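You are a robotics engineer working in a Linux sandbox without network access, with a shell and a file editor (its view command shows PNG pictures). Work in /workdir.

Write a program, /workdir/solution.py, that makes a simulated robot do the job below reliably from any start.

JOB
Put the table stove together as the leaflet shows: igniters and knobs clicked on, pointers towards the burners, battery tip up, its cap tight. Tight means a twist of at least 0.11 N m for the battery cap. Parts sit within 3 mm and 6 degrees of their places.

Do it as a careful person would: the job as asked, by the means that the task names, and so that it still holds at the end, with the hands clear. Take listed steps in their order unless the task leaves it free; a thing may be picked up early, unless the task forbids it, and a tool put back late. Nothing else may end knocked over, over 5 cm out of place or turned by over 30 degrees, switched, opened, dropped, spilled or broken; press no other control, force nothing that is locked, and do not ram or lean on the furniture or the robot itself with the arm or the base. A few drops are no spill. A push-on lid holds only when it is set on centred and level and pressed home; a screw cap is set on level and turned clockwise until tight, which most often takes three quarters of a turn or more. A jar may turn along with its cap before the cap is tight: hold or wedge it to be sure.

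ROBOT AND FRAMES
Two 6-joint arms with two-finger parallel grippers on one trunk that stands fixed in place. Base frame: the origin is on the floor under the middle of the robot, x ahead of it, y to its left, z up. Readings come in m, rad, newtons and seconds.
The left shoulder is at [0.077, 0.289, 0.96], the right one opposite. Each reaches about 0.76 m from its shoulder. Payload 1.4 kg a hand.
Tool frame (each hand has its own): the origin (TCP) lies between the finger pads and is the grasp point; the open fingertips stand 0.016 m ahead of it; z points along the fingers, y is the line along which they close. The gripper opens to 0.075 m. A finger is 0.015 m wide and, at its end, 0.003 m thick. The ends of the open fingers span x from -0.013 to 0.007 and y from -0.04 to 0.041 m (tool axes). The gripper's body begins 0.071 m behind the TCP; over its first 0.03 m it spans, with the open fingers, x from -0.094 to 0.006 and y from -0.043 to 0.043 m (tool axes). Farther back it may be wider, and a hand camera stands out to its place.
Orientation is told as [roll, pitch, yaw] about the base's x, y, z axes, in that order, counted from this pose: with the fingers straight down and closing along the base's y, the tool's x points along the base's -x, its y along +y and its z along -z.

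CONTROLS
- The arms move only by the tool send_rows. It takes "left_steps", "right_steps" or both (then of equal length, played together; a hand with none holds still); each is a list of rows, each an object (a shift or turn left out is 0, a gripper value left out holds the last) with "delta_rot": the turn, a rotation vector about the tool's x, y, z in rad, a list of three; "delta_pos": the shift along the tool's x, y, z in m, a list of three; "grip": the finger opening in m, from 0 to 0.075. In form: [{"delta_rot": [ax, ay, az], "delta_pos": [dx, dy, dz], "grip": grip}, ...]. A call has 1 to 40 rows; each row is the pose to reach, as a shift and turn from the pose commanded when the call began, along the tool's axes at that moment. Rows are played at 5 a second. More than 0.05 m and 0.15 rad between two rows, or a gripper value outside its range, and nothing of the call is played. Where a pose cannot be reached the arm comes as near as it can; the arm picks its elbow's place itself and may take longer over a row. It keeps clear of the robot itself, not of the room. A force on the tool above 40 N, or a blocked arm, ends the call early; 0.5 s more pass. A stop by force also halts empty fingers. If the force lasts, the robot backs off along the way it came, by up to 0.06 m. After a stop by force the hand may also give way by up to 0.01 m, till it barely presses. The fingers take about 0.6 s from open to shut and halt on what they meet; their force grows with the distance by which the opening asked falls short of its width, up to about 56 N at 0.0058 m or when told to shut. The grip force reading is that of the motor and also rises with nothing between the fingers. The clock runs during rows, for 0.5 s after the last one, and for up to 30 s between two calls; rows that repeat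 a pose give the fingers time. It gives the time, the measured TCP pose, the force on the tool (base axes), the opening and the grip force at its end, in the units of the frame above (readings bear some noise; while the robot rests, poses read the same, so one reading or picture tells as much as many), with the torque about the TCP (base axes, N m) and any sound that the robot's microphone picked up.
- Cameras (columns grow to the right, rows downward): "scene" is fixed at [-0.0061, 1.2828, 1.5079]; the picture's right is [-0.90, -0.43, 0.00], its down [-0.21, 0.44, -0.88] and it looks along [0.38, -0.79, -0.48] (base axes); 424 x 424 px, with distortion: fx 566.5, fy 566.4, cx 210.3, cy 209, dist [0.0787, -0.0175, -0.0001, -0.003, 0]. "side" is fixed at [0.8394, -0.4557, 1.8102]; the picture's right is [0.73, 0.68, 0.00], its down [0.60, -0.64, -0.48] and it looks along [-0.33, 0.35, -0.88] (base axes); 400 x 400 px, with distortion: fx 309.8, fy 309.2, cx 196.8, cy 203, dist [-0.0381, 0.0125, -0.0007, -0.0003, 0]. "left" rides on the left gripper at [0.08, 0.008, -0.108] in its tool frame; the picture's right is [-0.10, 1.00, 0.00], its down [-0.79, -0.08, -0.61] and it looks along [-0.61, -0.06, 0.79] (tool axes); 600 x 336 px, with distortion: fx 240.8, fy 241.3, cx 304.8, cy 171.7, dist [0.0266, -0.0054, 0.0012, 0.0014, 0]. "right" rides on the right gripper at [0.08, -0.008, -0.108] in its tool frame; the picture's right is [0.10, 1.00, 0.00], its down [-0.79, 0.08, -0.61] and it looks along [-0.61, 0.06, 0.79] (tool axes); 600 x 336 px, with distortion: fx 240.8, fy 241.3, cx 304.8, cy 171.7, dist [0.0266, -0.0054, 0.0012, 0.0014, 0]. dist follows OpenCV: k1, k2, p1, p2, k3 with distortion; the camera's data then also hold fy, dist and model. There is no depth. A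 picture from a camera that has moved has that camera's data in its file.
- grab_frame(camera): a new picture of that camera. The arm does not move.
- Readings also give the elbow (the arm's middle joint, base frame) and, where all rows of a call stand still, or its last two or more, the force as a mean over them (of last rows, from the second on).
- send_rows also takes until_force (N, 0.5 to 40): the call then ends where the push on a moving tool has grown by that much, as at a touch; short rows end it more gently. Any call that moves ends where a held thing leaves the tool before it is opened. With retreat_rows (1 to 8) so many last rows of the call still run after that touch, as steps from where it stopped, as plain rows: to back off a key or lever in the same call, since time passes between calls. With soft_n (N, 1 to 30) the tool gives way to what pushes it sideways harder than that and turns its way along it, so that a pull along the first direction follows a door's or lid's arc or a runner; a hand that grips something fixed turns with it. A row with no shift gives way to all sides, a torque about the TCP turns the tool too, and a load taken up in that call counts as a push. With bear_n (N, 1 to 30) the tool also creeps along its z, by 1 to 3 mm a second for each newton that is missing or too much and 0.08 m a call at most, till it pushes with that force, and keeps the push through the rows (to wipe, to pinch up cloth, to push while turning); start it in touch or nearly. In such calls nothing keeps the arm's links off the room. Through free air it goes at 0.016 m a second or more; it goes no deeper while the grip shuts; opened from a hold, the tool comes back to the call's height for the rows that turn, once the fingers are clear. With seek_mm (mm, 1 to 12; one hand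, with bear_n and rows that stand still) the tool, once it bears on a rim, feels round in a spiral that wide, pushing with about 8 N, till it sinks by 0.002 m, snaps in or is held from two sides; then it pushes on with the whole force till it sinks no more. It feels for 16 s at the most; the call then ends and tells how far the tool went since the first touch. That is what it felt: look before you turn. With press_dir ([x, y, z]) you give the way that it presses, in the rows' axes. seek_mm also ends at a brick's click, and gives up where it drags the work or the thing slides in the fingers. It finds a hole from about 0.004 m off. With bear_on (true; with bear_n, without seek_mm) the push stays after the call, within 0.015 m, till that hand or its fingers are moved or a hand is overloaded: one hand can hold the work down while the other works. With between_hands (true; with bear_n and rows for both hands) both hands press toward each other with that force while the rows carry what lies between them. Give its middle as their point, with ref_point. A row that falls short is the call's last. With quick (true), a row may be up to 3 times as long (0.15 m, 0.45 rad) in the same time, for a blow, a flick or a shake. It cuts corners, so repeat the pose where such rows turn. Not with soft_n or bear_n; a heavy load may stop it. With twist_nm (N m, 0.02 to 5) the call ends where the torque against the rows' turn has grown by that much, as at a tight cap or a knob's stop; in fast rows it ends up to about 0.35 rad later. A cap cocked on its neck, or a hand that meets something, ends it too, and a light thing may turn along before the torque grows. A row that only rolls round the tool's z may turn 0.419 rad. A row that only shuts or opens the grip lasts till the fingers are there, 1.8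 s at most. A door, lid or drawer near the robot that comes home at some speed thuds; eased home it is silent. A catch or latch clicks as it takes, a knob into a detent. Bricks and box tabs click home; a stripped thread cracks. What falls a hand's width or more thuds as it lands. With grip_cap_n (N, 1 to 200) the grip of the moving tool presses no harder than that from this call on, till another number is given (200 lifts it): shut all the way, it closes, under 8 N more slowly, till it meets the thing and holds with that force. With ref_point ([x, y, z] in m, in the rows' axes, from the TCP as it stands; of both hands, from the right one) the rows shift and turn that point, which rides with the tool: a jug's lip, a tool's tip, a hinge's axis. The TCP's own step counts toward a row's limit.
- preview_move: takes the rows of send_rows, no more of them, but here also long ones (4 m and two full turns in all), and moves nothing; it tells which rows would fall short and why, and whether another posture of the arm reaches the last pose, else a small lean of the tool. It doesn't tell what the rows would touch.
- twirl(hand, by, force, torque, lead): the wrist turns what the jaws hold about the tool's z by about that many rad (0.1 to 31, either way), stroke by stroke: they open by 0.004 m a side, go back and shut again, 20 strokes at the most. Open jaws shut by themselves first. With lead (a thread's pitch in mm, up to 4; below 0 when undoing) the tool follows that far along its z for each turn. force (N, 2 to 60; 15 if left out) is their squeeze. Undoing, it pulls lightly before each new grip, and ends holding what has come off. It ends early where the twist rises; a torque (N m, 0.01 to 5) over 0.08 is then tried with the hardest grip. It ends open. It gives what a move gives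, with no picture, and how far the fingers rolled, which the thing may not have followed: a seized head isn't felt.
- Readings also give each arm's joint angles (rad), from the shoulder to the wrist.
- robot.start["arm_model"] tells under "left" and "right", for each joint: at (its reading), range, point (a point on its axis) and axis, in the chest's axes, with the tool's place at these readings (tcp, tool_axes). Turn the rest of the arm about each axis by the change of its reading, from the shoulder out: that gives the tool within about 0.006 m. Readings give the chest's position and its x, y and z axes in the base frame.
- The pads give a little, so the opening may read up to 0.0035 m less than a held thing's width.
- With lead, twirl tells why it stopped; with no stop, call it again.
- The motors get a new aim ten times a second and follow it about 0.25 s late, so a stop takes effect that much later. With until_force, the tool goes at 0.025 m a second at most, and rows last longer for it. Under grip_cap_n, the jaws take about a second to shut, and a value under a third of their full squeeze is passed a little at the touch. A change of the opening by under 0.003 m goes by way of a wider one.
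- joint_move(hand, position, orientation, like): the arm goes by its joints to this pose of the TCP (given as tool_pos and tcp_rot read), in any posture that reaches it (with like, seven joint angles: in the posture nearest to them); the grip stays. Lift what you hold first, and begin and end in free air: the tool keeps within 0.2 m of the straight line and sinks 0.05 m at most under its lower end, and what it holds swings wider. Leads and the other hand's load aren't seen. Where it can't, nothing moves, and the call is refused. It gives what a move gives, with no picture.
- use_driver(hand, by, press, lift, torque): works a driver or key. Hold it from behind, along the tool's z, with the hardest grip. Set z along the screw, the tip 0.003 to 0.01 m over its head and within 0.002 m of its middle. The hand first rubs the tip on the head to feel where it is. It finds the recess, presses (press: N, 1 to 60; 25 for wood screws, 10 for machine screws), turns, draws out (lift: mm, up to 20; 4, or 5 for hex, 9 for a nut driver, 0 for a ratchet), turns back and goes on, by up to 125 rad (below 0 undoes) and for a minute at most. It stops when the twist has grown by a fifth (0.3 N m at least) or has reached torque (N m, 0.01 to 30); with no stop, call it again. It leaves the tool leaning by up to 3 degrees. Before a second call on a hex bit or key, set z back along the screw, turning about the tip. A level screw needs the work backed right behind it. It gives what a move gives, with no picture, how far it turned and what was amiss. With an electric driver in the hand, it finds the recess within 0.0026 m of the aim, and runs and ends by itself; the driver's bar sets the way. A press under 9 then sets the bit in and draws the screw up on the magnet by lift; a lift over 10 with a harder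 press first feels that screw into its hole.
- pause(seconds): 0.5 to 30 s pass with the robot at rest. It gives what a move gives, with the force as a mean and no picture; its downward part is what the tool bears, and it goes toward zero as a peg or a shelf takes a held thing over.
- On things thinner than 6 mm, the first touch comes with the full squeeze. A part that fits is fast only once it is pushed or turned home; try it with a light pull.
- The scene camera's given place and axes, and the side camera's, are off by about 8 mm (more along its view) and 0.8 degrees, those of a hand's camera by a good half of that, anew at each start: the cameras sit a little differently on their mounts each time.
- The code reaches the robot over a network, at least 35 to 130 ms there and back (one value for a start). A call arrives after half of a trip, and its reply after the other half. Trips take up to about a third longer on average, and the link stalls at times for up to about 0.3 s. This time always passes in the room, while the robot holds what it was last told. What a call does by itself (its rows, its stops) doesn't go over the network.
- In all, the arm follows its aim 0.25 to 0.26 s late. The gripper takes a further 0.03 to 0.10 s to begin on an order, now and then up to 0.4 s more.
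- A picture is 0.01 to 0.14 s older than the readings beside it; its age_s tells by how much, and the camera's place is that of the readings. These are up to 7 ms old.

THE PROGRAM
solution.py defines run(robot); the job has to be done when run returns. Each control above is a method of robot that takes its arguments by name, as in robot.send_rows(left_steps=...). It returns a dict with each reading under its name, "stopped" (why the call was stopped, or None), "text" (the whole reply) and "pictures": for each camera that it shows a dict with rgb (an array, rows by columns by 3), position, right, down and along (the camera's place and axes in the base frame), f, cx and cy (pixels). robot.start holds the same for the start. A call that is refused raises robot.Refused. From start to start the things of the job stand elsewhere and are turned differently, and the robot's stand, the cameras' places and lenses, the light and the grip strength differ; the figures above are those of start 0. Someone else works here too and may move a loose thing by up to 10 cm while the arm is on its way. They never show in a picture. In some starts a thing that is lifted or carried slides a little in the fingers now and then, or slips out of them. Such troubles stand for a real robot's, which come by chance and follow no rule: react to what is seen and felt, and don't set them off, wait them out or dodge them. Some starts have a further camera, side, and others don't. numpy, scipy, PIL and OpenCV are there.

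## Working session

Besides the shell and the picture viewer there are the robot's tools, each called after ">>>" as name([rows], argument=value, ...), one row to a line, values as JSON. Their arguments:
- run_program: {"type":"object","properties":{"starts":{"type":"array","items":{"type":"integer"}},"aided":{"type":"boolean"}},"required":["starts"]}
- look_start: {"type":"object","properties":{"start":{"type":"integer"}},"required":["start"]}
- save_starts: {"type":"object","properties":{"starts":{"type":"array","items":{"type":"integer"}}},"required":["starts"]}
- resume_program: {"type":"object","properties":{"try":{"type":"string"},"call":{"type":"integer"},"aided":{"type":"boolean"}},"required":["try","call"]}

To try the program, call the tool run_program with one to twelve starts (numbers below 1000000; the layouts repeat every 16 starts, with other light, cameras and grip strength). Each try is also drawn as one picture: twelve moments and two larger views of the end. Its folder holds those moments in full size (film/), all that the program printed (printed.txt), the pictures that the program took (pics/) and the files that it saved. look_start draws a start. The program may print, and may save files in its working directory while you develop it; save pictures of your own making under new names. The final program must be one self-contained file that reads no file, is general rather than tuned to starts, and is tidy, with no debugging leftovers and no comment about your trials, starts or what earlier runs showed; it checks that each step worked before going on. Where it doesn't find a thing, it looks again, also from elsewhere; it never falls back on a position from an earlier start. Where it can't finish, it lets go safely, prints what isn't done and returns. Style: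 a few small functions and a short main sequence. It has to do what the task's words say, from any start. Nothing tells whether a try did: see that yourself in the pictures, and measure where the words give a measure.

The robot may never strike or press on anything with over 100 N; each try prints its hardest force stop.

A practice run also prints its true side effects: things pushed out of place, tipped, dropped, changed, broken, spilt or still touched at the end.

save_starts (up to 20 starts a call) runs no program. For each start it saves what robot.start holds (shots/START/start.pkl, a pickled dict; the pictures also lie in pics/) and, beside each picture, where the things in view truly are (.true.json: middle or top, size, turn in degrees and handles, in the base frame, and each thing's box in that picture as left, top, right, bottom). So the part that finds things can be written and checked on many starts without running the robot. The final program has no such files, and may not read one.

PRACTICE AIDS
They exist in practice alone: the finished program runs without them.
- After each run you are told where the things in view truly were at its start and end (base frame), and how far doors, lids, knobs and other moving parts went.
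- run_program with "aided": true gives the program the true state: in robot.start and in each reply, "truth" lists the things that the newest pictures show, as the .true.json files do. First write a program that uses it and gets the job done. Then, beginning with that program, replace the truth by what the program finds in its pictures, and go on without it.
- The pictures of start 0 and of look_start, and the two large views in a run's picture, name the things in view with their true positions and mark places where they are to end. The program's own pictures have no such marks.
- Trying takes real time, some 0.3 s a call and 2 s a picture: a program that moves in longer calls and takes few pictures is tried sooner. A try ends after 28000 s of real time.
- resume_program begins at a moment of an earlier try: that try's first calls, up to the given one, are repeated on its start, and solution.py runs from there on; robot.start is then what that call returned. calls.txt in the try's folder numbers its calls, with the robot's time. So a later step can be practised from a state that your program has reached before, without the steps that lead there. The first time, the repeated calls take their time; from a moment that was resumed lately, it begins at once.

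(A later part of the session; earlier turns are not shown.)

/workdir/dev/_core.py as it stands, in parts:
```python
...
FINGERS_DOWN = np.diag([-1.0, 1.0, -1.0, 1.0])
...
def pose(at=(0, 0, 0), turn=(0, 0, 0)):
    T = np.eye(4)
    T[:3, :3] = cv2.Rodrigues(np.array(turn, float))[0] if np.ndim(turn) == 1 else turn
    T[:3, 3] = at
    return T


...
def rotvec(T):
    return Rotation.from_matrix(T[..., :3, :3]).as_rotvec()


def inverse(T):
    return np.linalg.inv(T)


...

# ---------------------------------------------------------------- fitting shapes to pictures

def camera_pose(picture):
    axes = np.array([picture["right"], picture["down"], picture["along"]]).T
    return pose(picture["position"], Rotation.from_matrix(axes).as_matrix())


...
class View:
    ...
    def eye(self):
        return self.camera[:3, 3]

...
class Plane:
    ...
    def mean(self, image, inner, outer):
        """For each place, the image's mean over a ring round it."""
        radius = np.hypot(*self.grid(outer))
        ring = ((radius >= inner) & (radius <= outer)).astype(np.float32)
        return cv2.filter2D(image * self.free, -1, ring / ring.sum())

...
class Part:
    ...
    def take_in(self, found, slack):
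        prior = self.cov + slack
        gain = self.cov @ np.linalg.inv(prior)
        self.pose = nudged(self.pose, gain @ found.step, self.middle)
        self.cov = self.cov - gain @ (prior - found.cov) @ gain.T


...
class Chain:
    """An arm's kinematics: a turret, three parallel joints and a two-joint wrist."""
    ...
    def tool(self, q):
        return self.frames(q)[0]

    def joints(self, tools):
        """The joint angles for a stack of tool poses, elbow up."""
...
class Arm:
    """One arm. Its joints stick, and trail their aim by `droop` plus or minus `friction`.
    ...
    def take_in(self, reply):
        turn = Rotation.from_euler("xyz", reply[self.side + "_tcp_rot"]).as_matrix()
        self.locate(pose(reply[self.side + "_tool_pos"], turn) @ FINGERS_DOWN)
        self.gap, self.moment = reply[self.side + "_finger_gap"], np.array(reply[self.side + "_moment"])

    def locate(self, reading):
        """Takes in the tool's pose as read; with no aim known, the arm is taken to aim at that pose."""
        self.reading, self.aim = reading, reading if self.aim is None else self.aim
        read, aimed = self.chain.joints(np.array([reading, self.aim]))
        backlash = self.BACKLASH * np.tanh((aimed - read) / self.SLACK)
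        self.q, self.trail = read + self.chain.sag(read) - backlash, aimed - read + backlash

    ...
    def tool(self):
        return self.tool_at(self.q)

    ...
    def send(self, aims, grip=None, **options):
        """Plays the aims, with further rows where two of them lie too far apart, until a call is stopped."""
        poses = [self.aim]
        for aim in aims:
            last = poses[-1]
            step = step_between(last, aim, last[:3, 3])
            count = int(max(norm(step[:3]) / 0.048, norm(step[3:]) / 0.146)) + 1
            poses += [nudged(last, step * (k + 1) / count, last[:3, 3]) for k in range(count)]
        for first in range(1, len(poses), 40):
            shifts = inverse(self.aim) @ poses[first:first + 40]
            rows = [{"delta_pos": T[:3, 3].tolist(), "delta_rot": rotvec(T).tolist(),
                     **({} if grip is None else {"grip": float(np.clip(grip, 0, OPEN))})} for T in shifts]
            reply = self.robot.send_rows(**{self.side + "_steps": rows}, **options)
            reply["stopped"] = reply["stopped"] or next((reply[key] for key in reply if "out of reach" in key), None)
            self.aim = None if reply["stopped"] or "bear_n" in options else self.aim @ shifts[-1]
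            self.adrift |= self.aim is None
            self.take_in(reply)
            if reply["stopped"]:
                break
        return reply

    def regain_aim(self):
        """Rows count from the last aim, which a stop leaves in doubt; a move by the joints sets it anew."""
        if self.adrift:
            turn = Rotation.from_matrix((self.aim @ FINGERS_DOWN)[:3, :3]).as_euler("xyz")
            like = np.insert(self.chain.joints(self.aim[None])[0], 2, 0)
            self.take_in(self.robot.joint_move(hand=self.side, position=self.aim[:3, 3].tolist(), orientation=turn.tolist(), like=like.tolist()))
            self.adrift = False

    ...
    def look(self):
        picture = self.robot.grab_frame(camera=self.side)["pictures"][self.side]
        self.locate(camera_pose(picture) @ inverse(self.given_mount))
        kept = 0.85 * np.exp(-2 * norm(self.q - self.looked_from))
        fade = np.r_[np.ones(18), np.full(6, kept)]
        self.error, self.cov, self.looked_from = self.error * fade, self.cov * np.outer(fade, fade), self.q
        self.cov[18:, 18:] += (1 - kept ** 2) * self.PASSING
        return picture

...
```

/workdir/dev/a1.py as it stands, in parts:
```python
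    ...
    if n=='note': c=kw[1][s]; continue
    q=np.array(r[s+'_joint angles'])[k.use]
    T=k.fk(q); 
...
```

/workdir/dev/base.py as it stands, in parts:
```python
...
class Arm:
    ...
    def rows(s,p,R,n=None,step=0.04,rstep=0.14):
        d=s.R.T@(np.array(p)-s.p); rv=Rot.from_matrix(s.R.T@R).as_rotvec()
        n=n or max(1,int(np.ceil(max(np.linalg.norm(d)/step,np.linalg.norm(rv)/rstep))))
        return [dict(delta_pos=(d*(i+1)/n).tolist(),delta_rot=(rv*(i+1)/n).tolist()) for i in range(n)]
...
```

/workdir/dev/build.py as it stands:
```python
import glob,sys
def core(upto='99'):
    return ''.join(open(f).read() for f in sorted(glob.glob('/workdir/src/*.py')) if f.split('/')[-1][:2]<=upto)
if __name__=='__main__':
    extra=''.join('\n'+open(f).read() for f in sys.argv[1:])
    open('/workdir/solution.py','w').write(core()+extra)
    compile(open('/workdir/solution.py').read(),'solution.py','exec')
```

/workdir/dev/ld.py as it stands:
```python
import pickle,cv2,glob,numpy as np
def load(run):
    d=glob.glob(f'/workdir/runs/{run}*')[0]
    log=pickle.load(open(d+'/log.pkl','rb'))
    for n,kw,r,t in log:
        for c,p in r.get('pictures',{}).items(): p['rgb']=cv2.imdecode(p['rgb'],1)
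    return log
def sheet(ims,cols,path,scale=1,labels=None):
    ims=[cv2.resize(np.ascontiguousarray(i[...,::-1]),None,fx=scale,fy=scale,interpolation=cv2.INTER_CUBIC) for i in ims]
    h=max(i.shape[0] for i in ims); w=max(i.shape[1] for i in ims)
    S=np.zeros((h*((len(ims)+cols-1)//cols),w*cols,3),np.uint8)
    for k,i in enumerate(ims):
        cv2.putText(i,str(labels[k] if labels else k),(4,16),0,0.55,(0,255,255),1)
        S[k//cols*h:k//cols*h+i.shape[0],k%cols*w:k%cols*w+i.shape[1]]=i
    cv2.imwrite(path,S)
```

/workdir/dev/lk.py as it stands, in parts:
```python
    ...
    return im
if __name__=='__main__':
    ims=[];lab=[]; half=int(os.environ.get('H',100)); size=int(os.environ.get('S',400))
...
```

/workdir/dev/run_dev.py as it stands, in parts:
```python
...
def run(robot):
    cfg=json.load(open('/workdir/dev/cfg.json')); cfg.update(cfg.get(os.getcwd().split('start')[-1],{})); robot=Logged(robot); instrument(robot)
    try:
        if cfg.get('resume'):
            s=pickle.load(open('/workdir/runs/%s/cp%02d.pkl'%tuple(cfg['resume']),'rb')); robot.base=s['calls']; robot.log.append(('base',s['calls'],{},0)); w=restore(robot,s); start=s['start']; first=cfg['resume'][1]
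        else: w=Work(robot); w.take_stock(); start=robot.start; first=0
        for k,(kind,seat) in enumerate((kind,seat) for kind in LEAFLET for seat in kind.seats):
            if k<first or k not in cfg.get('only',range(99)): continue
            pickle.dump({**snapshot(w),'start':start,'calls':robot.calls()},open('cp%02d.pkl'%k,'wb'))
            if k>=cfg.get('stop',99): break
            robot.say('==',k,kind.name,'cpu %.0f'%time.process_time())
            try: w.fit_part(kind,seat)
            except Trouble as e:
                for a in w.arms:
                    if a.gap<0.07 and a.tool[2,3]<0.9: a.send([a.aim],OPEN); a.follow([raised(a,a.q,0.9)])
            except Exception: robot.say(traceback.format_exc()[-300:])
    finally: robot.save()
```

```bash
cd /workdir; for s in 47 95; do echo; grep -v "^[0-9]*   stove\|regain" runs/009_start$s/trace.txt | cut -c1-220; done
```

```text
54 stock 17 scap:0.87 lring:0.84 lcap:0.84 lsupp:0.84 kcoll:0.84 sring:0.80 ssupp:0.79 kcoll:0.78 kknob:0.73 bbatt:0.67 lbase:0.65 sring:0.60 lring:0.60 sbase:0.60 kknob:0.57 iigni:0.54 iigni:0.53
54 == 2 igniter cpu 21
60  inspect 0.44 moved -1.9 -0.5 -5.0 z 743.9 tilt 0
62   recheck 0.00/0.57 sur 1.8 step 1.7 1.5 6.7 | -0.3 0.6 -0.0
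62 TROUBLE pick it has been moved
64 == 3 igniter cpu 23
66   send {} t151 gap 74.9 F -1.0 1.6 1.8 Mz -0.03 row 16 (row 16: the arm would meet the robot's body; short by 0.007 m and 0.0 rad) {'right hand out of reach, approached as far as the arm can': "row 16 (row 16: the arm
66 TROUBLE inspect the arm was stopped: row 16 (row 16: the arm would meet the robot's body; short by 0.007 m and 0.0 rad)
66 == 4 large burner base cpu 23
71  inspect 0.60 moved 0.5 -0.9 0.2 z 749.5 tilt 0
73   recheck 0.60/0.60 sur 1.4 step 0.5 -0.2 1.3 | -0.9 0.1 0.0
76   settle 2 miss 0.3 -0.9 1.1 | -0.1 -0.1 0.2
78   recheck 0.60/0.60 sur 0.8 step -0.0 -0.0 -0.1 | -0.5 0.1 -0.0
79   settle 1 miss -1.1 -0.3 -0.8 | 0.2 0.2 -0.3
80   send {} t178 gap 56.7 F 0.9 0.1 0.0 Mz 0.04  
82   held at -69.7 157.0 -34.7 tilt 1.7 gap 56.7
82   load 0.58/0.58 sur 0.8 step 0.1 -0.6 1.1 | 0.1 -0.1 0.0
82  picked left pitch 15 gap 56.7
84   held at 0.3 0.1 29.1 tilt 0.7 gap 56.7
84   load 0.60/0.60 sur 0.5 step -0.2 0.1 0.0 | 0.1 0.3 -0.0
88   settle 4 miss -1.3 1.6 -5.7 | 0.2 0.5 0.1
89   held at -1.4 3.1 12.1 tilt 0.5 gap 56.7
89   load 0.61/0.61 sur 0.3 step -0.0 -0.1 -0.0 | 0.0 0.0 -0.0
93   settle 4 miss -2.2 1.1 -2.1 | 0.2 0.6 0.0
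95   held at 0.4 0.8 7.6 tilt 0.3 gap 56.7
95   load 0.61/0.61 sur 0.2 step -0.0 -0.0 -0.0 | 0.0 -0.0 0.0
96   send {'bear_n': 6, 'seek_mm': 4} t213 gap 56.7 F -1.4 -0.6 7.8 Mz 0.07  {'the left tool went since the first touch': [0.0003, -0.0003, -0.0001]}
97   held at 1.3 -0.1 3.0 tilt 0.9 gap 56.7
97   load 0.55/0.55 sur 0.2 step 0.0 -0.0 0.1 | -0.2 -0.2 -0.0
100  placed True 0.7 1.5 2.9 tilt 2.8 droop 0.5 -5.1 -1.1 -3.0 -0.8 -0.5 fr 10.7 28.8 12.2 11.2 15.1 14.8
100 == 5 small burner base cpu 25
106  inspect 0.59 moved 0.4 4.3 -1.4 z 745.7 tilt 0
108   recheck 0.65/0.65 sur 1.6 step 0.1 -1.0 1.8 | -0.3 -0.5 0.0
111   settle 2 miss -0.8 0.8 -0.4 | 0.0 0.2 0.3
113   recheck 0.65/0.65 sur 1.2 step -0.4 0.2 1.0 | -0.2 -0.1 0.0
115   settle 2 miss -1.7 1.1 -3.5 | 0.2 0.4 -0.1
116   send {} t243 gap 42.4 F -1.3 -0.3 0.3 Mz 0.07  
118   held at -79.5 -344.9 -39.2 tilt 0.4 gap 42.4
118   load 0.60/0.60 sur 1.0 step -0.5 0.5 1.1 | -0.6 -0.3 0.0
118  picked right pitch 10 gap 42.4
120   held at -2.7 -0.9 26.1 tilt 0.5 gap 42.4
120   load 0.55/0.55 sur 0.7 step -0.5 -0.1 0.5 | -0.3 0.3 0.0
124   settle 4 miss 0.5 0.5 -0.6 | 0.1 -0.1 -0.1
125   held at 0.6 0.3 16.7 tilt 0.1 gap 42.4
125   load 0.55/0.55 sur 0.5 step -0.3 -0.1 0.3 | -0.1 0.1 0.0
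128   settle 3 miss 0.7 -0.5 0.2 | -0.0 -0.2 0.0
130   held at 0.8 0.4 9.0 tilt 0.5 gap 42.4
130   load 0.58/0.58 sur 0.2 step -0.1 -0.0 0.1 | -0.0 0.0 0.0
131   send {'bear_n': 6, 'seek_mm': 4} t278 gap 42.4 F -1.5 -0.4 9.1 Mz -0.08  {'the right tool went since the first touch': [0.0, 0.0001, -0.0004]}
132   held at 1.1 0.2 6.5 tilt 1.2 gap 42.4
132   load 0.58/0.58 sur 0.2 step -0.2 -0.0 0.2 | 0.0 0.1 -0.0
135  placed True -0.9 -0.4 2.8 tilt 0.7 droop -0.7 -11.0 -1.5 -2.4 -0.1 1.5 fr 10.3 27.7 17.0 18.0 14.9 15.3

54 stock 18 scap:0.88 lcap:0.85 kcoll:0.84 lring:0.81 lsupp:0.80 ssupp:0.80 kcoll:0.78 sring:0.76 bbatt:0.69 kknob:0.68 lbase:0.63 sring:0.62 sbase:0.62 lring:0.60 bcap:0.58 kknob:0.36 iigni:0.59 iigni:0.56
54 == 16 battery cpu 21
58  inspect 0.52 moved 1.2 -0.2 -1.2 z 746.8 tilt 0
60   recheck 0.70/0.70 sur 1.6 step 1.2 0.6 2.0 | 0.0 -0.3 0.0
62   settle 1 miss -1.1 -1.1 0.3 | -0.2 0.2 -0.1
64   recheck 0.71/0.71 sur 1.5 step -0.5 0.7 0.5 | 0.2 -0.3 0.0
66   settle 2 miss -3.1 -0.1 -2.2 | 0.0 0.8 0.2
67   send {} t136 gap 12.8 F -3.3 0.1 1.2 Mz 0.04  
69   held at -71.7 -202.6 -0.5 tilt 0.7 gap 12.8
69   load 0.81/0.81 sur 0.4 step 0.1 0.0 -0.1 | 0.2 -0.6 -0.0
69  picked right pitch 10 gap 12.8
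71   held at -2.0 -3.5 61.0 tilt 0.1 gap 12.8
71   load 0.83/0.83 sur 0.3 step -0.1 -0.1 0.1 | -0.1 0.2 -0.0
75   settle 4 miss -1.0 -0.4 -0.7 | 0.0 0.1 -0.3
76   held at -1.3 -0.8 50.0 tilt 0.2 gap 12.8
76   load 0.72/0.72 sur 0.2 step -0.1 -0.0 0.1 | 0.0 0.0 0.0
80   settle 4 miss 0.2 0.2 0.2 | 0.1 0.2 -0.2
82   held at 1.4 1.3 40.7 tilt 0.4 gap 12.8
82   load 0.79/0.79 sur 0.2 step -0.1 -0.0 0.1 | 0.1 -0.1 0.0
83   send {'bear_n': 6, 'seek_mm': 4} t173 gap 12.8 F 1.0 2.2 8.6 Mz -0.02  {'the right tool went since the first touch': [0.0002, 0.0003, 0.0]}
84   held at 1.2 0.5 15.7 tilt 0.7 gap 12.8
84   load 0.48/0.48 sur 0.1 step -0.1 -0.0 0.2 | 0.0 -0.1 0.0
87  placed True -0.8 -0.9 13.3 tilt 1.7 droop 1.8 -2.4 -12.1 1.4 -0.1 1.1 fr 10.9 28.3 16.5 16.5 15.6 14.0
87 == 17 battery cap cpu 23
92  inspect 0.76 moved -0.6 0.4 1.4 z 755.9 tilt 0
94   recheck 0.51/0.51 sur 1.3 step 0.7 0.3 1.8 | 0.4 -0.5 0.0
95   settle 0 miss 1.7 0.4 -1.3 | 0.0 0.4 0.2
97   recheck 0.52/0.52 sur 0.7 step -0.2 -0.3 -0.3 | -0.1 -0.1 -0.0
99   settle 2 miss 2.7 -0.7 -1.5 | 0.0 -0.1 0.2
100   send {} t194 gap 31.4 F 1.1 0.8 4.0 Mz 0.04  
102   held at -105.6 -297.6 -27.7 tilt 1.4 gap 31.4
102   load 0.55/0.55 sur 0.2 step -0.1 -0.0 0.1 | -0.1 -0.5 -0.0
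102  picked right pitch 5 gap 31.4
104   held at -2.2 -0.7 28.2 tilt 0.2 gap 31.4
104   load 0.52/0.52 sur 0.1 step 0.0 -0.0 0.0 | 0.0 -0.1 0.0
107   settle 3 miss -0.0 0.7 0.4 | 0.1 -0.0 0.0
108   held at -1.0 -0.3 15.1 tilt 0.1 gap 31.4
108   load 0.53/0.53 sur 0.1 step -0.0 -0.1 0.0 | 0.0 0.0 0.0
111   settle 3 miss -0.4 -0.2 0.7 | -0.1 0.0 0.0
113   held at -0.3 -1.2 7.5 tilt 0.3 gap 31.4
113   load 0.52/0.52 sur 0.4 step 0.0 -0.0 -0.0 | 0.2 -0.2 0.0
114   send {'bear_n': 6, 'seek_mm': 4} t228 gap 31.4 F 0.7 0.7 8.1 Mz 0.06  {'the right tool went since the first touch': [0.0001, -0.0004, 0.0]}
115   held at -0.4 -1.2 7.3 tilt 0.9 gap 31.4
115   load 0.54/0.54 sur 0.3 step 0.0 -0.0 0.0 | 0.5 -0.3 0.0
116   send {'bear_n': 4, 'twist_nm': 0.25} t232 gap 31.4 F 3.9 3.9 6.9 Mz 0.07  
117   held at -0.7 0.4 6.5 tilt 1.1 gap 31.4
117   load 0.61/0.61 sur 0.3 step 0.1 -0.1 -0.1 | -0.1 0.3 -0.0
120   send {} t238 gap 31.4 F 3.0 3.3 -0.4 Mz -0.10  
120 ~~~~~^^^^^^^^^^^^^^^^^^^^^^^^^^^^^^^^^^^^^^^^^^
  File "solution.py", line 1364, in h
    try: r=g(*a,**kw)
           ~^^^^^^^^^
  File "solution.py", line 879, in send
    return reply
           ^^^^^
UnboundLocalError: cannot access local variable 'reply' where it is not associated with a value
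```

```bash
cd /workdir; cat > dev/jt.py <<'E'
from dv import *
def replay(run):
    log=load(run); st=log[0][2]; arms={s:Arm(SimpleNamespace(start=st),s) for s in('left','right')}; k=0
    for n,kw,r,t in log[1:]:
        if n=='base': k=kw
        if n in('note','base'): continue
        k+=1
        for s,a in arms.items():
            if n=='send_rows' and s+'_steps' in kw or kw.get('hand')==s or kw.get('camera')==s:
                q0,t0,a0=a.q,a.trail,a.aim; rows=[]
                if n=='send_rows': rows=[a.aim@pose(x.get('delta_pos',(0,0,0)),x.get('delta_rot',(0,0,0))) for x in kw[s+'_steps']]; a.aim=None if r['stopped'] or 'bear_n' in kw else rows[-1]
                if n=='joint_move': a.aim=pose(kw['position'],Rotation.from_euler('xyz',kw['orientation']).as_matrix())@FINGERS_DOWN
                if n=='grab_frame': a.locate(camera_pose(r['pictures'][s])@inverse(a.given_mount))
                else: a.take_in(r)
                yield SimpleNamespace(k=k,n=n,side=s,arm=a,q0=q0,t0=t0,a0=a0,rows=rows,kw=kw,r=r)
if __name__=='__main__':
    lo,hi=int(sys.argv[2]),int(sys.argv[3]); f=lambda v:' '.join('%4.0f'%x for x in v*1e3)
    for e in replay(sys.argv[1]):
        a=e.arm
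        if lo<=e.k<=hi and (e.n!='grab_frame' or abs(a.q-e.q0).max()>0.0015): print(e.k,e.n[0],'%2d'%len(e.rows),'dq',f((a.q-e.q0).clip(-.999,.999)),'| trail',f(a.trail),'|',f(a.reading[:3,3]),'bear' if 'bear_n' in e.kw else '')
E
python dev/jt.py 009_start47 76 135;  python dev/jt.py 009_start31 130 152
```

```text
76 s  3 dq    0  -11   -2    2   -1    8 | trail   -7  -29  -12   17    0   11 |  430  179  800 
77 s  5 dq    1   57   34  -81   -2   -2 | trail   -8   23    9  -10   10  -18 |  426  180  772 
78 g  0 dq   -8   -1    3   -3   -1   -4 | trail    0   24    6   -8   10  -14 |  426  182  772 
79 s  3 dq    5   -0  -11    9   -4   -5 | trail    7  -32  -18   13  -18  -10 |  428  177  775 
80 s  1 dq    0   -1    1    1   -1   -1 | trail    7  -31  -19   12  -17   -9 |  427  177  776 
81 s  7 dq    0  -50  -23   81   -3   -3 | trail   -3  -35  -24   19    4   -2 |  426  180  798 
82 g  0 dq   -9   -2    4   -1   -1   -5 | trail    6  -33  -28   20    5    2 |  425  181  797 
83 s 15 dq  265  406 -979  445  239  999 | trail    4   -0   -5    6   14   14 |  494   21  863 
84 g  0 dq   -2   -6   11   -6   -1   -2 | trail    6    6  -17   13   15   15 |  494   22  863 
85 s  4 dq    4    4   61  -45   16   14 | trail   11   26   -6  -13   17   15 |  489   25  845 
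86 s  4 dq    0    1  -36   17   -0    2 | trail    9   -7   -9    3   10   12 |  493   22  855 
87 s  3 dq    0    4   -1   -2    2    2 | trail    8  -27   26  -28   11   -3 |  494   22  853 
88 s  3 dq   -0   -0   26  -20   -2   -1 | trail    7  -35    7  -15   -3  -16 |  492   23  847 
89 g  0 dq   -0   -7   13   -8    2    0 | trail    7  -28   -6   -8   -5  -16 |  492   23  847 
90 s  3 dq    2    4   -7    2   -3   -1 | trail   12   23  -19    3   -6   -4 |  491   21  845 
91 s  3 dq    1    1  -20    1    6    1 | trail    5  -30   -3  -13   12    2 |  496   20  851 
92 s  3 dq    4   -2   19  -11   -6    0 | trail   -3  -35   10   -9  -15   -3 |  494   20  847 
93 s  3 dq   -3    1    0   13   -1    0 | trail  -10  -26  -15    7   12   -6 |  493   25  847 
94 s  3 dq    3    2   15  -30    1    0 | trail   -1   24   15  -16   14   -6 |  494   21  840 
95 g  0 dq   -1   -7   14   -7    1    0 | trail   -0   31    1   -9   13   -7 |  493   22  840 
96 s  3 dq   -2   -1   25  -33    4   -6 | trail    0    0    0    0    0    0 |  495   23  836 bear
97 g  0 dq   -0   -4    7   -4    0    0 | trail    0    4   -7    4   -0   -0 |  495   23  836 
98 s  1 dq    5    1  -10    7   -6   -0 | trail   -5    2    3   -3    5   -0 |  494   21  838 
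99 s  5 dq  -13   -1  -52   79    2  -11 | trail   11  -47  -74   56   -3    7 |  493   27  852 
100 g  0 dq   -1   -4    6   -3    2   -0 | trail   12  -43  -80   60   -4    7 |  493   28  852 
101 s 22 dq -999 -905  714  397   15  -21 | trail  -23  -18    2   23  -34   -7 |  243  480 1008 
102 j  0 dq   10   -5  -29   31    2   -2 | trail   14    5  -26   22   19    9 |  237 -475 1006 
103 s 11 dq   36  954 -587 -239 -107  857 | trail   13    5  -17   -7   -9   18 |  416 -560  808 
104 g  0 dq   -1    6  -11    6    0   -3 | trail   14   -2   -6  -13   -9   21 |  416 -561  808 
105 s 18 dq  358   57  -95   64  224 -999 | trail   -1   18   18  -21   10  -15 |  444 -508  804 
106 g  0 dq   -0    0   -1   -1    0   -2 | trail   -1   18   19  -20   10  -13 |  444 -508  804 
107 s 11 dq -148 -363  601 -554  -99  565 | trail   -7   19   23  -27   -8   13 |  419 -523  807 
108 g  0 dq   -0    4   -6    3   -0   -1 | trail   -6   15   28  -31   -8   14 |  420 -523  807 
109 s  2 dq   -2   -2   26  -51   -9   18 | trail  -14  -17   30  -29  -15   15 |  423 -524  803 
110 s  3 dq   -2    1    1   -4   -2    1 | trail  -12   10   29  -25   12  -13 |  423 -525  802 
111 s  3 dq   -0   -0   12   -7    4   -7 | trail  -11   -3   23  -23   15  -11 |  420 -525  800 
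112 s  4 dq   -0   50   28  -75    3    9 | trail  -13   22   18  -19  -12   12 |  419 -524  773 
113 g  0 dq   -1    3   -5    2   -1   -2 | trail  -12   19   23  -21  -11   14 |  420 -525  773 
114 s  3 dq   -2   -5    9   -6   -3   -8 | trail    3  -35   20  -19    0   -8 |  420 -523  774 
115 s  3 dq    2   -1    0    1    4    6 | trail   10  -34  -20   17   15   16 |  421 -522  775 
116 s  1 dq    1    0   -5    5    2    1 | trail    9  -34  -15   12   12   15 |  422 -523  776 
117 s  7 dq    0  -39  -19   74    1    0 | trail    2  -38  -24   16   -0    7 |  418 -521  795 
118 g  0 dq   -0    3   -5    3   -0   -2 | trail    2  -41  -19   13    0    9 |  418 -521  795 
119 s 25 dq  852   54 -358  321  -12   77 | trail    3   -0  -10    4    8    2 |  492 -161  856 
121 s  4 dq    2   21   23  -45    4    5 | trail    4   13   22  -20   14   12 |  493 -160  841 
122 s  3 dq   -1   -4    2    4   -2   -4 | trail   -3  -39  -13   13  -10  -13 |  493 -162  844 
123 s  3 dq    3   -4   -4   -5    0   -1 | trail   -2  -42  -17  -16    4    8 |  495 -159  846 
124 s  3 dq   -3   -5    1   -0   -1    3 | trail  -11  -40    1   17    5   11 |  496 -161  848 
126 s  3 dq   -2    3   27  -14    2    1 | trail   -0   -8    7  -20   -7  -11 |  491 -162  840 
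127 s  3 dq    1   -4  -16    1   -5   -1 | trail   10  -38  -18    1  -14  -14 |  495 -158  846 
128 s  3 dq   -0    1    1   -3    3   -4 | trail    5   14    6   -6   15   -9 |  496 -160  844 
129 s  4 dq    2    2   19  -25   -0    0 | trail    4   24   13  -19   -6   17 |  495 -158  838 
131 s  3 dq   -2   39  -52   42    5   14 | trail    0    0    0    0    0    0 |  497 -160  835 bear
132 g  0 dq    2   -0   -0    1    1   -2 | trail   -2    0    0   -1   -1    2 |  497 -160  835 
133 s  1 dq    6   -1   -0   -2  -20    5 | trail   -8    2    1    1   19   -3 |  496 -155  836 
134 s  5 dq   -6  -12  -41   38   -4   -1 | trail    7  -59  -63   96    5    7 |  500 -153  852 
135 g  0 dq    2    1   -3    2    1    0 | trail    6  -60  -60   94    4    7 |  501 -152  852 
130 s  1 dq    2   -0    5   -5   -1    3 | trail   -2   24   10  -11  -14    5 |  498  400  810 
131 s  7 dq   -2  -16  -28   99   -2    0 | trail    1  -59  -30   -5    2   -3 |  487  397  824 
132 g  0 dq   -2   -0   -2    1    1   -2 | trail    3  -59  -29   -6    2   -2 |  487  398  824 
133 s 25 dq  778   64 -385  319 -101 -370 | trail    2  -26    5  -42   -3   -4 |  459   53  892 
134 g  0 dq    4   -2    1    1    1    2 | trail   -3  -24    4  -43   -4   -6 |  458   53  892 
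135 s  4 dq   -8  -13   31  -35  -10  -11 | trail   -7  -32    8  -49  -10  -10 |  461   55  890 
136 s  4 dq    1   -2    5   -4    2    0 | trail   13   32  -30  -52   22   20 |  459   53  889 
137 s  4 dq    0    2   -2   -0    0    2 | trail   14   35  -35  -59   25   21 |  459   52  888 
138 s  4 dq    2    4   -9   -0    3    9 | trail   12   35  -33  -66   25   14 |  461   50  889 
139 g  0 dq    2   -1    1    1    1    1 | trail   10   36  -34  -67   24   13 |  460   50  889 
140 s  4 dq   -2    5   -3   -1   -1   -8 | trail   -9   35   20  -87   16  -10 |  463   53  888 
141 s  3 dq    0   -1   15   -6    3    1 | trail   -7   17   12  -86   22   18 |  461   54  885 
142 s  3 dq   -0    1   -1    1   -2   -0 | trail   -7   35  -19  -91    1   11 |  460   54  884 
143 s  4 dq   -1   -0   -1    1   -0   -0 | trail   -6   20   -9  -92   17   13 |  461   54  885 
144 s  4 dq    2   24   27  -72    6    2 | trail   -4   17   12  -49   14   15 |  468   50  868 
145 g  0 dq    3   -3    1    1    0    1 | trail   -7   19   10  -50   13   13 |  467   49  869 
146 s  3 dq   -0  -40   80  -80    3    7 | trail    0    0    0    0    0    0 |  466   48  868 bear
147 g  0 dq    3   -3    4   -1   -0    0 | trail   -3    3   -4    1    0   -0 |  466   47  868 
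148 s  1 dq   -8    1   -3    0   -3   -1 | trail    5    2   -1    1    4    1 |  467   48  868 
149 s  5 dq    9   -2  -85   84   16   11 | trail   -9  -47  -53   40  -10  -11 |  470   47  892 
150 g  0 dq    1   -2    1    2   -0    0 | trail  -11  -45  -54   38   -9  -11 |  469   47  892 
151 s 22 dq -999 -768  557  394   73  224 | trail   -3   66  -71   34  -30  -10 |  234  477 1010 
152 j  0 dq   -4   -0  -12    9   -3   -8 | trail   -0   -2  -24   19  -16  -11 |  238 -477 1009 
```

```bash
cd /workdir; cat > /tmp/a.py <<'E'
import sys; sys.path.insert(0,'/workdir/dev')
from jt import *
f=lambda v:' '.join('%4.0f'%x for x in v*1e3)
for e in replay('009_start47'):
    a=e.arm
    if 83<=e.k<=97:
        j=a.side+'_joint angles'
        q=a.chain.joints(a.reading[None])[0]
        print(e.k,e.n[0],'ik',f(q),'| read-ik',f(np.array(e.r[j])[Chain.USED]-q) if j in e.r else list(e.r), '| aim',f(a.chain.joints(a.aim[None])[0]))
E
python /tmp/a.py
```

```text
83 s ik  568  965  864 1022 1570   29 | read-ik   -1   -3    5   -3   -1   -1 | aim  569  965  859 1028 1581   42
84 g ik  566  959  875 1016 1569   28 | read-ik ['stopped', 'text', 'taken', 'pictures'] | aim  569  965  859 1028 1581   42
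85 s ik  571  964  937  971 1585   42 | read-ik    0    1   -3    3   -2   -0 | aim  578  988  931  958 1599   56
86 s ik  571  963  901  988 1584   44 | read-ik    0   -0    0   -0   -1    0 | aim  576  957  892  991 1592   54
87 s ik  571  966  901  985 1586   44 | read-ik    0   -3    5   -2   -1   -0 | aim  576  940  927  958 1595   42
88 s ik  570  966  927  965 1581   42 | read-ik    1   -4    5   -3    2    0 | aim  574  932  934  951 1579   27
89 g ik  570  959  939  958 1583   42 | read-ik ['stopped', 'text', 'taken', 'pictures'] | aim  574  932  934  951 1579   27
90 s ik  573  966  932  961 1579   42 | read-ik    1   -1    2   -1    2    2 | aim  581  988  913  964 1575   39
91 s ik  573  965  912  961 1590   44 | read-ik   -1   -3    4   -1    0    0 | aim  575  936  910  949 1600   45
92 s ik  572  963  932  950 1579   43 | read-ik   -0   -1    0    1    1    1 | aim  571  930  942  941 1566   41
93 s ik  567  964  931  964 1583   43 | read-ik    0   -2    3   -1   -0   -1 | aim  560  939  916  971 1593   38
94 s ik  572  969  947  933 1585   43 | read-ik    0   -4    4   -3    2    1 | aim  571  991  962  918 1597   38
95 g ik  571  962  961  926 1586   43 | read-ik ['stopped', 'text', 'taken', 'pictures'] | aim  571  991  962  918 1597   38
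96 s ik  569  959  986  893 1588   38 | read-ik   -0   -1    0    1    0   -0 | aim  569  959  986  893 1588   38
97 g ik  569  955  992  889 1588   39 | read-ik ['stopped', 'text', 'taken', 'pictures'] | aim  569  959  986  893 1588   38
```

```bash
cd /workdir; cat > /tmp/a.py <<'E'
import sys; sys.path.insert(0,'/workdir/dev')
from dv import *
f=lambda v:' '.join('%7.2f'%x for x in v*1e3)
def rd(r,s): return pose(r[s+'_tool_pos'],Rotation.from_euler('xyz',r[s+'_tcp_rot']).as_matrix())@FINGERS_DOWN
for run in (31,47,63):
    log=load(f'009_start{run}'); st=log[0][2]
    for s in('left','right'):
        M0=inverse(rd(st,s))@camera_pose(st['pictures'][s]); L=[]; last=None; idle=[]
        for n,kw,r,t in log[1:]:
            if n=='send_rows':
                last=r
                if s+'_steps' not in kw: idle.append(np.r_[r[s+'_tool_pos'],r[s+'_tcp_rot'],np.array(r[s+'_joint angles'])])
            if n=='grab_frame' and kw['camera']==s: M=inverse(rd(last,s))@camera_pose(r['pictures'][s]); L.append(np.r_[M[:3,3],rotvec(M)])
        L=np.array(L); print(run,s,'start',f(np.r_[M0[:3,3],rotvec(M0)]),'\n   med ',f(np.median(L,0)),'\n   mad ',f(1.48*np.median(abs(L-np.median(L,0)),0)),'\n   idle',f(np.sqrt(np.mean(np.diff(idle,axis=0).clip(-.003,.003)**2,0)/2)))
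print(st['pictures']['left']['position'],st['pictures']['left']['right'])
E
python /tmp/a.py
```

```text
31 left start   80.98    8.56 -107.61 -496.69 -546.61 1601.03 
   med    80.42    8.71 -107.95 -496.60 -547.12 1601.66 
   mad     0.78    0.89    0.27    0.69    1.19    1.41 
   idle    0.60    0.56    0.63    0.71    0.84    0.81    0.66    0.76    0.00    0.92    0.75    0.68    0.70
31 right start   79.29   -8.47 -108.44 -534.31 -484.02 1415.87 
   med    79.03   -7.35 -108.35 -533.75 -483.27 1415.42 
   mad     0.24    0.61    0.22    1.34    1.12    1.41 
   idle    0.49    0.49    0.49    0.46    0.60    0.60    0.53    0.56    0.00    0.60    0.45    0.47    0.63
47 left start   78.63    9.09 -107.69 -495.07 -547.34 1601.79 
   med    79.37    9.19 -107.75 -496.42 -547.18 1601.41 
   mad     1.46    0.53    0.22    0.97    0.97    0.96 
   idle    0.51    0.52    0.55    0.59    0.78    0.69    0.58    0.59    0.00    0.78    0.67    0.63    0.54
47 right start   80.42   -8.55 -108.66 -533.07 -484.23 1416.03 
   med    80.31   -8.38 -108.66 -533.27 -483.55 1414.51 
   mad     0.72    0.39    0.25    0.68    0.81    1.07 
   idle    0.34    0.34    0.43    0.59    0.68    0.64    0.60    0.60    0.00    0.90    0.57    0.56    0.56
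63 left start   80.49    6.57 -108.02 -496.35 -549.21 1599.57 
   med    79.44    6.97 -107.73 -497.14 -547.83 1600.66 
   mad     0.78    0.36    0.26    1.40    1.19    1.24 
   idle    0.57    0.55    0.60    0.64    0.76    0.70    0.64    0.66    0.00    0.82    0.64    0.62    0.65
63 right start   79.81   -7.07 -108.37 -532.89 -485.60 1413.48 
   med    79.83   -7.30 -108.34 -533.49 -484.37 1413.87 
   mad     0.58    0.41    0.26    1.43    0.96    1.23 
   idle    0.48    0.36    0.42    0.52    0.66    0.60    0.56    0.60    0.00    0.80    0.53    0.49    0.46
[0.19 0.06 1.1 ] [0.11 0.99 0.  ]
```

```bash
cd /workdir; cat > /tmp/a.py <<'E'
import sys; sys.path.insert(0,'/workdir/dev')
from dv import *
f=lambda v:' '.join('%7.2f'%x for x in v*1e3)
def rd(r,s): return pose(r[s+'_tool_pos'],Rotation.from_euler('xyz',r[s+'_tcp_rot']).as_matrix())@FINGERS_DOWN
for run in (31,47,63):
    log=load(f'009_start{run}'); st=log[0][2]
    for s in('left','right'):
        ch=Chain(st,s); A=[];y=[];D=[]; last=None
        for n,kw,r,t in log[1:]:
            if n=='send_rows': last=r
            if n=='grab_frame' and kw['camera']==s:
                T=rd(last,s); C=camera_pose(r['pictures'][s]); A.append(np.c_[T[:3,:3],np.eye(3)]); y.append(C[:3,3]-T[:3,3])
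                F=ch.tool(np.array(last[s+'_joint angles'])[Chain.USED]); D.append(F[:3,3]-T[:3,3])
        A=np.vstack(A); y=np.hstack(y); x=np.linalg.lstsq(A,y,rcond=None)[0]; res=(y-A@x).reshape(-1,3)
        print(run,s,f(x),'| res',f(res.std(0)),'| fk-read',f(np.mean(D,0)),f(np.std(D,0)))
E
python /tmp/a.py
```

```text
31 left   79.82    7.87 -107.56   -0.94    0.89    0.35 | res    0.24    0.18    0.15 | fk-read    0.13   -0.02    0.03    0.27    0.27    0.29
31 right   79.89   -7.90 -107.73    0.97   -0.39    0.75 | res    0.19    0.21    0.18 | fk-read    0.22   -0.02    0.15    0.24    0.27    0.28
47 left   79.81    7.85 -107.76    1.31    1.03    0.13 | res    0.24    0.19    0.15 | fk-read   -0.14    0.02    0.14    0.23    0.21    0.32
47 right   79.82   -7.80 -107.65   -0.55   -0.87    1.03 | res    0.18    0.19    0.24 | fk-read   -0.23    0.00   -0.05    0.25    0.25    0.24
63 left   79.92    7.83 -107.92    0.06   -1.22   -0.05 | res    0.30    0.27    0.19 | fk-read   -0.04    0.04   -0.18    0.25    0.30    0.27
63 right   79.89   -7.91 -107.55    0.08    0.81    0.85 | res    0.20    0.30    0.20 | fk-read    0.06    0.08    0.01    0.26    0.27    0.29
```

```bash
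cd /workdir; sed -i "s/if n=='grab_frame': a.locate.*/if n=='grab_frame': pass/" dev/jt.py; cat > dev/play.py <<'E'
from jt import *
W=260; rows=[]
for run in sys.argv[1:]:
    im=np.full((W,W*6,3),255,np.uint8); sure={'left':True,'right':True}
    for j in range(6):
        for v in range(-60,61,20): 
            c=(200,200,200) if v else (0,0,0); cv2.line(im,(j*W+W//2+v*2,0),(j*W+W//2+v*2,W),c); cv2.line(im,(j*W,W//2+v*2),(j*W+W,W//2+v*2),c)
    for e in replay(run):
        if e.n=='joint_move': sure[e.side]=True
        if e.n!='send_rows': continue
        if e.r['stopped'] or 'bear_n' in e.kw or 'out of reach' in e.r['text']: sure[e.side]=False
        if not sure[e.side]: continue
        dq=e.arm.q-e.q0; p=dq+e.arm.trail
        if len(e.rows)>8: continue
        for j in range(6):
            cv2.circle(im,(int(j*W+W//2+np.clip(p[j]*2000,-125,125)),int(W//2-e.arm.trail[j]*2000)),2,(255,0,0) if e.side=='left' else (0,0,255),-1 if e.arm.gap>0.072 or e.r[e.side+'_grasp_force']<5 else 1)
    rows.append(im)
cv2.imwrite('v/a.png',np.vstack(rows))
E
python dev/play.py 009_start31 009_start47 009_start63 009_start79
```

```text
(no output)
```

View /workdir/v/a.png

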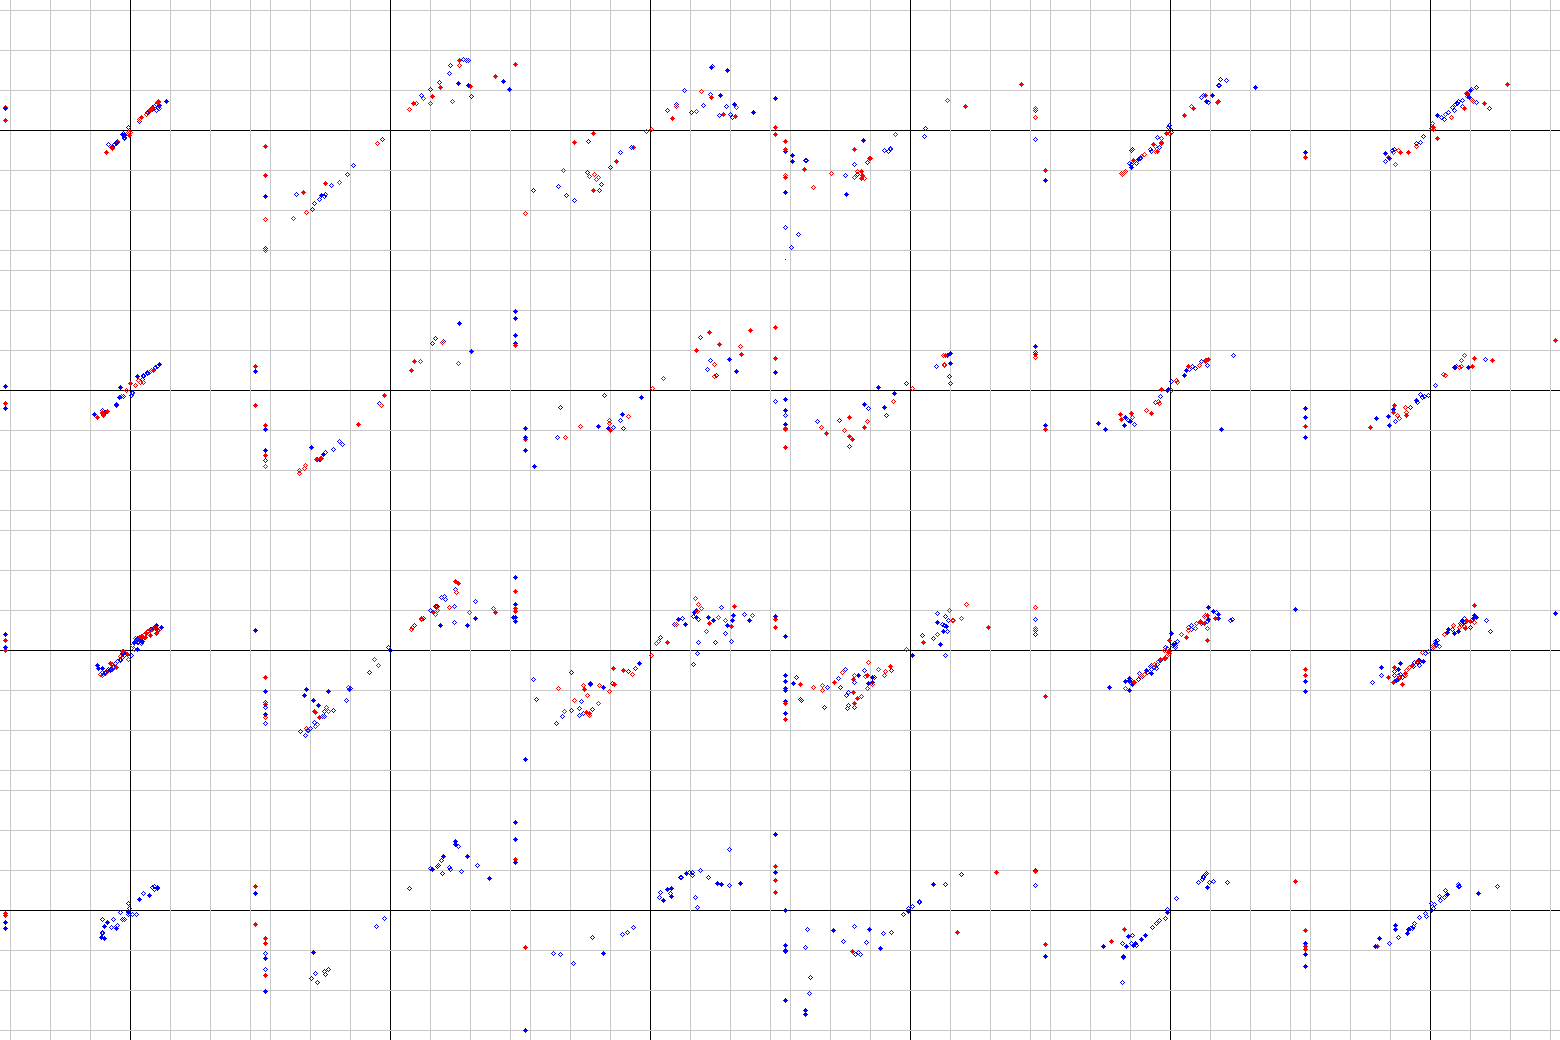

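```bash
cd /workdir; cat > /tmp/a.py <<'E'
import sys; sys.path.insert(0,'/workdir/dev')
from jt import *
f=lambda v:' '.join('%4.0f'%x for x in v*1e3)
for e in replay('009_start31'):
    if e.k in(133,165,167):
        print(e.k,f(e.a0[:3,3]),'->',' | '.join(f(T[:3,3]) for T in e.rows[::2]),'end',f(e.arm.reading[:3,3]))
    if e.k in (164,165,130,131,64,65,99,100): print(e.k,e.r[e.side+'_grasp_force'],e.r[e.side+'_finger_gap'])
E
python /tmp/a.py; for s in 63 79; do echo; grep  "==\|TROUB\|send.*bear\|picked\|placed\|inspect\|Error" runs/009_start$s/trace.txt | cut -c1-150; done; H=110 S=400 python dev/lk.py 009_start31:158-166 009_start47:56-62 009_start95:84,113-117
```

```text
64 60.5 0.0024
65 60.1 0.0024
99 59.8 0.0029
100 60.1 0.0029
130 60.6 0.0058
131 59.2 0.0058
133  504  401  856 ->  494  401  862 |  493  401  901 |  488  400  939 |  498  355  914 |  505  317  914 |  510  278  914 |  510  239  914 |  508  199  914 |  502  160  914 |  492  120  914 |  479   81  914 |  462   44  914 |  467   47  902 end  459   53  892
164 60.1 0.0055
165  529 -497  815 ->  529 -506  851 |  529 -506  860 |  528 -506  868 |  528 -505  872 end  514 -499  832
165 60.6 0.0055
167  528 -505  872 ->  523 -501  876 |  522 -501  915 |  516 -498  953 |  528 -448  946 |  532 -406  946 |  532 -364  946 |  528 -322  946 |  520 -282  945 |  509 -244  944 |  495 -206  943 |  479 -171  942 |  478 -178  898 end  522 -492  934

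52 == 4 large burner base cpu 21
57  inspect 0.61 moved -0.1 -0.5 0.6 z 749.5 tilt 0
68  picked left pitch 20 gap 56.5
78   send {'bear_n': 6, 'seek_mm': 4} t177 gap 56.5 F 0.7 -0.6 9.3 Mz 0.06  {'the left tool went since the first touch': [0.0004, 0.0, 0.0]}
82  placed True 0.0 -0.2 1.7 tilt 0.8 droop -0.5 -4.5 -11.1 0.8 -0.7 -1.0 fr 10.3 27.0 18.8 13.3 16.2 13.8
82 == 5 small burner base cpu 23
87 TROUBLE inspect it is not where it was
87 == 6 large flame ring cpu 24
93  inspect 0.73 moved -0.2 1.7 0.4 z 750.1 tilt 0
101  picked left pitch 20 gap 56.6
115   send {'bear_n': 6, 'seek_mm': 4} t251 gap 56.6 F 0.6 -2.5 9.0 Mz 0.14  {'the left tool went since the first touch': [0.0005, -0.0004, 0.0001]}
119  placed True 1.7 -0.4 0.3 tilt 1.3 droop -1.2 -2.0 -14.6 -1.8 -0.0 -0.4 fr 10.6 28.2 18.1 14.5 16.3 14.1
119 == 7 small flame ring cpu 26
124  inspect 0.70 moved -0.7 1.0 0.6 z 749.2 tilt 0
136  picked right pitch 10 gap 42.9
150   send {'bear_n': 6, 'seek_mm': 4} t318 gap 42.9 F 5.7 2.5 7.4 Mz 0.05  {'the right tool went since the first touch': [0.0002, 0.0003, 0.0004]}
154  placed True 0.5 -0.3 -8.2 tilt 0.3 droop -1.8 -9.5 0.5 0.1 -2.0 1.6 fr 10.7 29.8 19.6 15.5 14.8 15.2
154 == 8 large burner cap cpu 27
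161  inspect 0.84 moved 0.0 0.1 0.9 z 752.8 tilt 0
174  picked left pitch 20 gap 58.8
188   send {'bear_n': 6, 'seek_mm': 4} t386 gap 58.8 F 6.2 -3.7 9.2 Mz 0.05  {'the left tool went since the first touch': [0.0005, -0.0002, -0.0004]}
192  placed True 2.8 -1.1 1.2 tilt 0.8 droop -0.1 -14.5 -10.1 -7.0 3.0 0.1 fr 10.7 26.5 17.3 12.4 16.1 12.9
192 == 9 small burner cap cpu 29
198  inspect 0.82 moved 1.0 2.1 1.9 z 752.8 tilt 0
208  picked right pitch 10 gap 44.7
222   send {'bear_n': 6, 'seek_mm': 4} t452 gap 44.7 F -4.0 0.1 7.7 Mz -0.14  {'the right tool went since the first touch': [0.0002, 0.0003, -0.0002]}
226  placed True 0.1 -0.6 -8.5 tilt 0.3 droop -0.9 -10.7 1.7 2.5 -1.6 1.3 fr 11.1 29.3 20.6 14.6 15.0 15.3

54 == 12 knob collar cpu 20
59  inspect 0.68 moved 1.5 -1.1 -1.4 z 748.6 tilt 0
70  picked left pitch 10 gap 42.3
84   send {'bear_n': 6, 'seek_mm': 4} t169 gap 42.2 F 3.8 -1.9 7.8 Mz 0.06  {'the left tool went since the first touch': [0.0, -0.0003, -0.0001]}
88  placed True 1.0 -1.6 -1.2 tilt 1.6 droop 1.0 -5.6 -5.5 3.1 -1.1 -2.4 fr 10.1 26.2 13.6 14.5 15.3 14.8
88 == 13 knob collar cpu 22
93  inspect 0.37 moved -49.4 -10.9 0.4 z 750.8 tilt 7
95 TROUBLE pick it has been moved
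95 == 14 knob cpu 23
101  inspect 0.64 moved 1.2 1.6 -2.3 z 746.2 tilt 0
111  picked left pitch 10 gap 32.0
124   send {'bear_n': 20, 'seek_mm': 4} t241 gap 32.0 F 0.3 -0.1 1.0 Mz 0.00 stopped in row 3 (left hand): it sank and bears again, or is held from tw
128  placed True 2.8 0.3 -3.4 tilt 2.2 droop -0.3 -6.0 1.6 -3.7 -0.6 -2.6 fr 10.8 27.9 17.2 17.9 15.8 14.5
128 == 15 knob cpu 25
ValueError: min() iterable argument is empty
```

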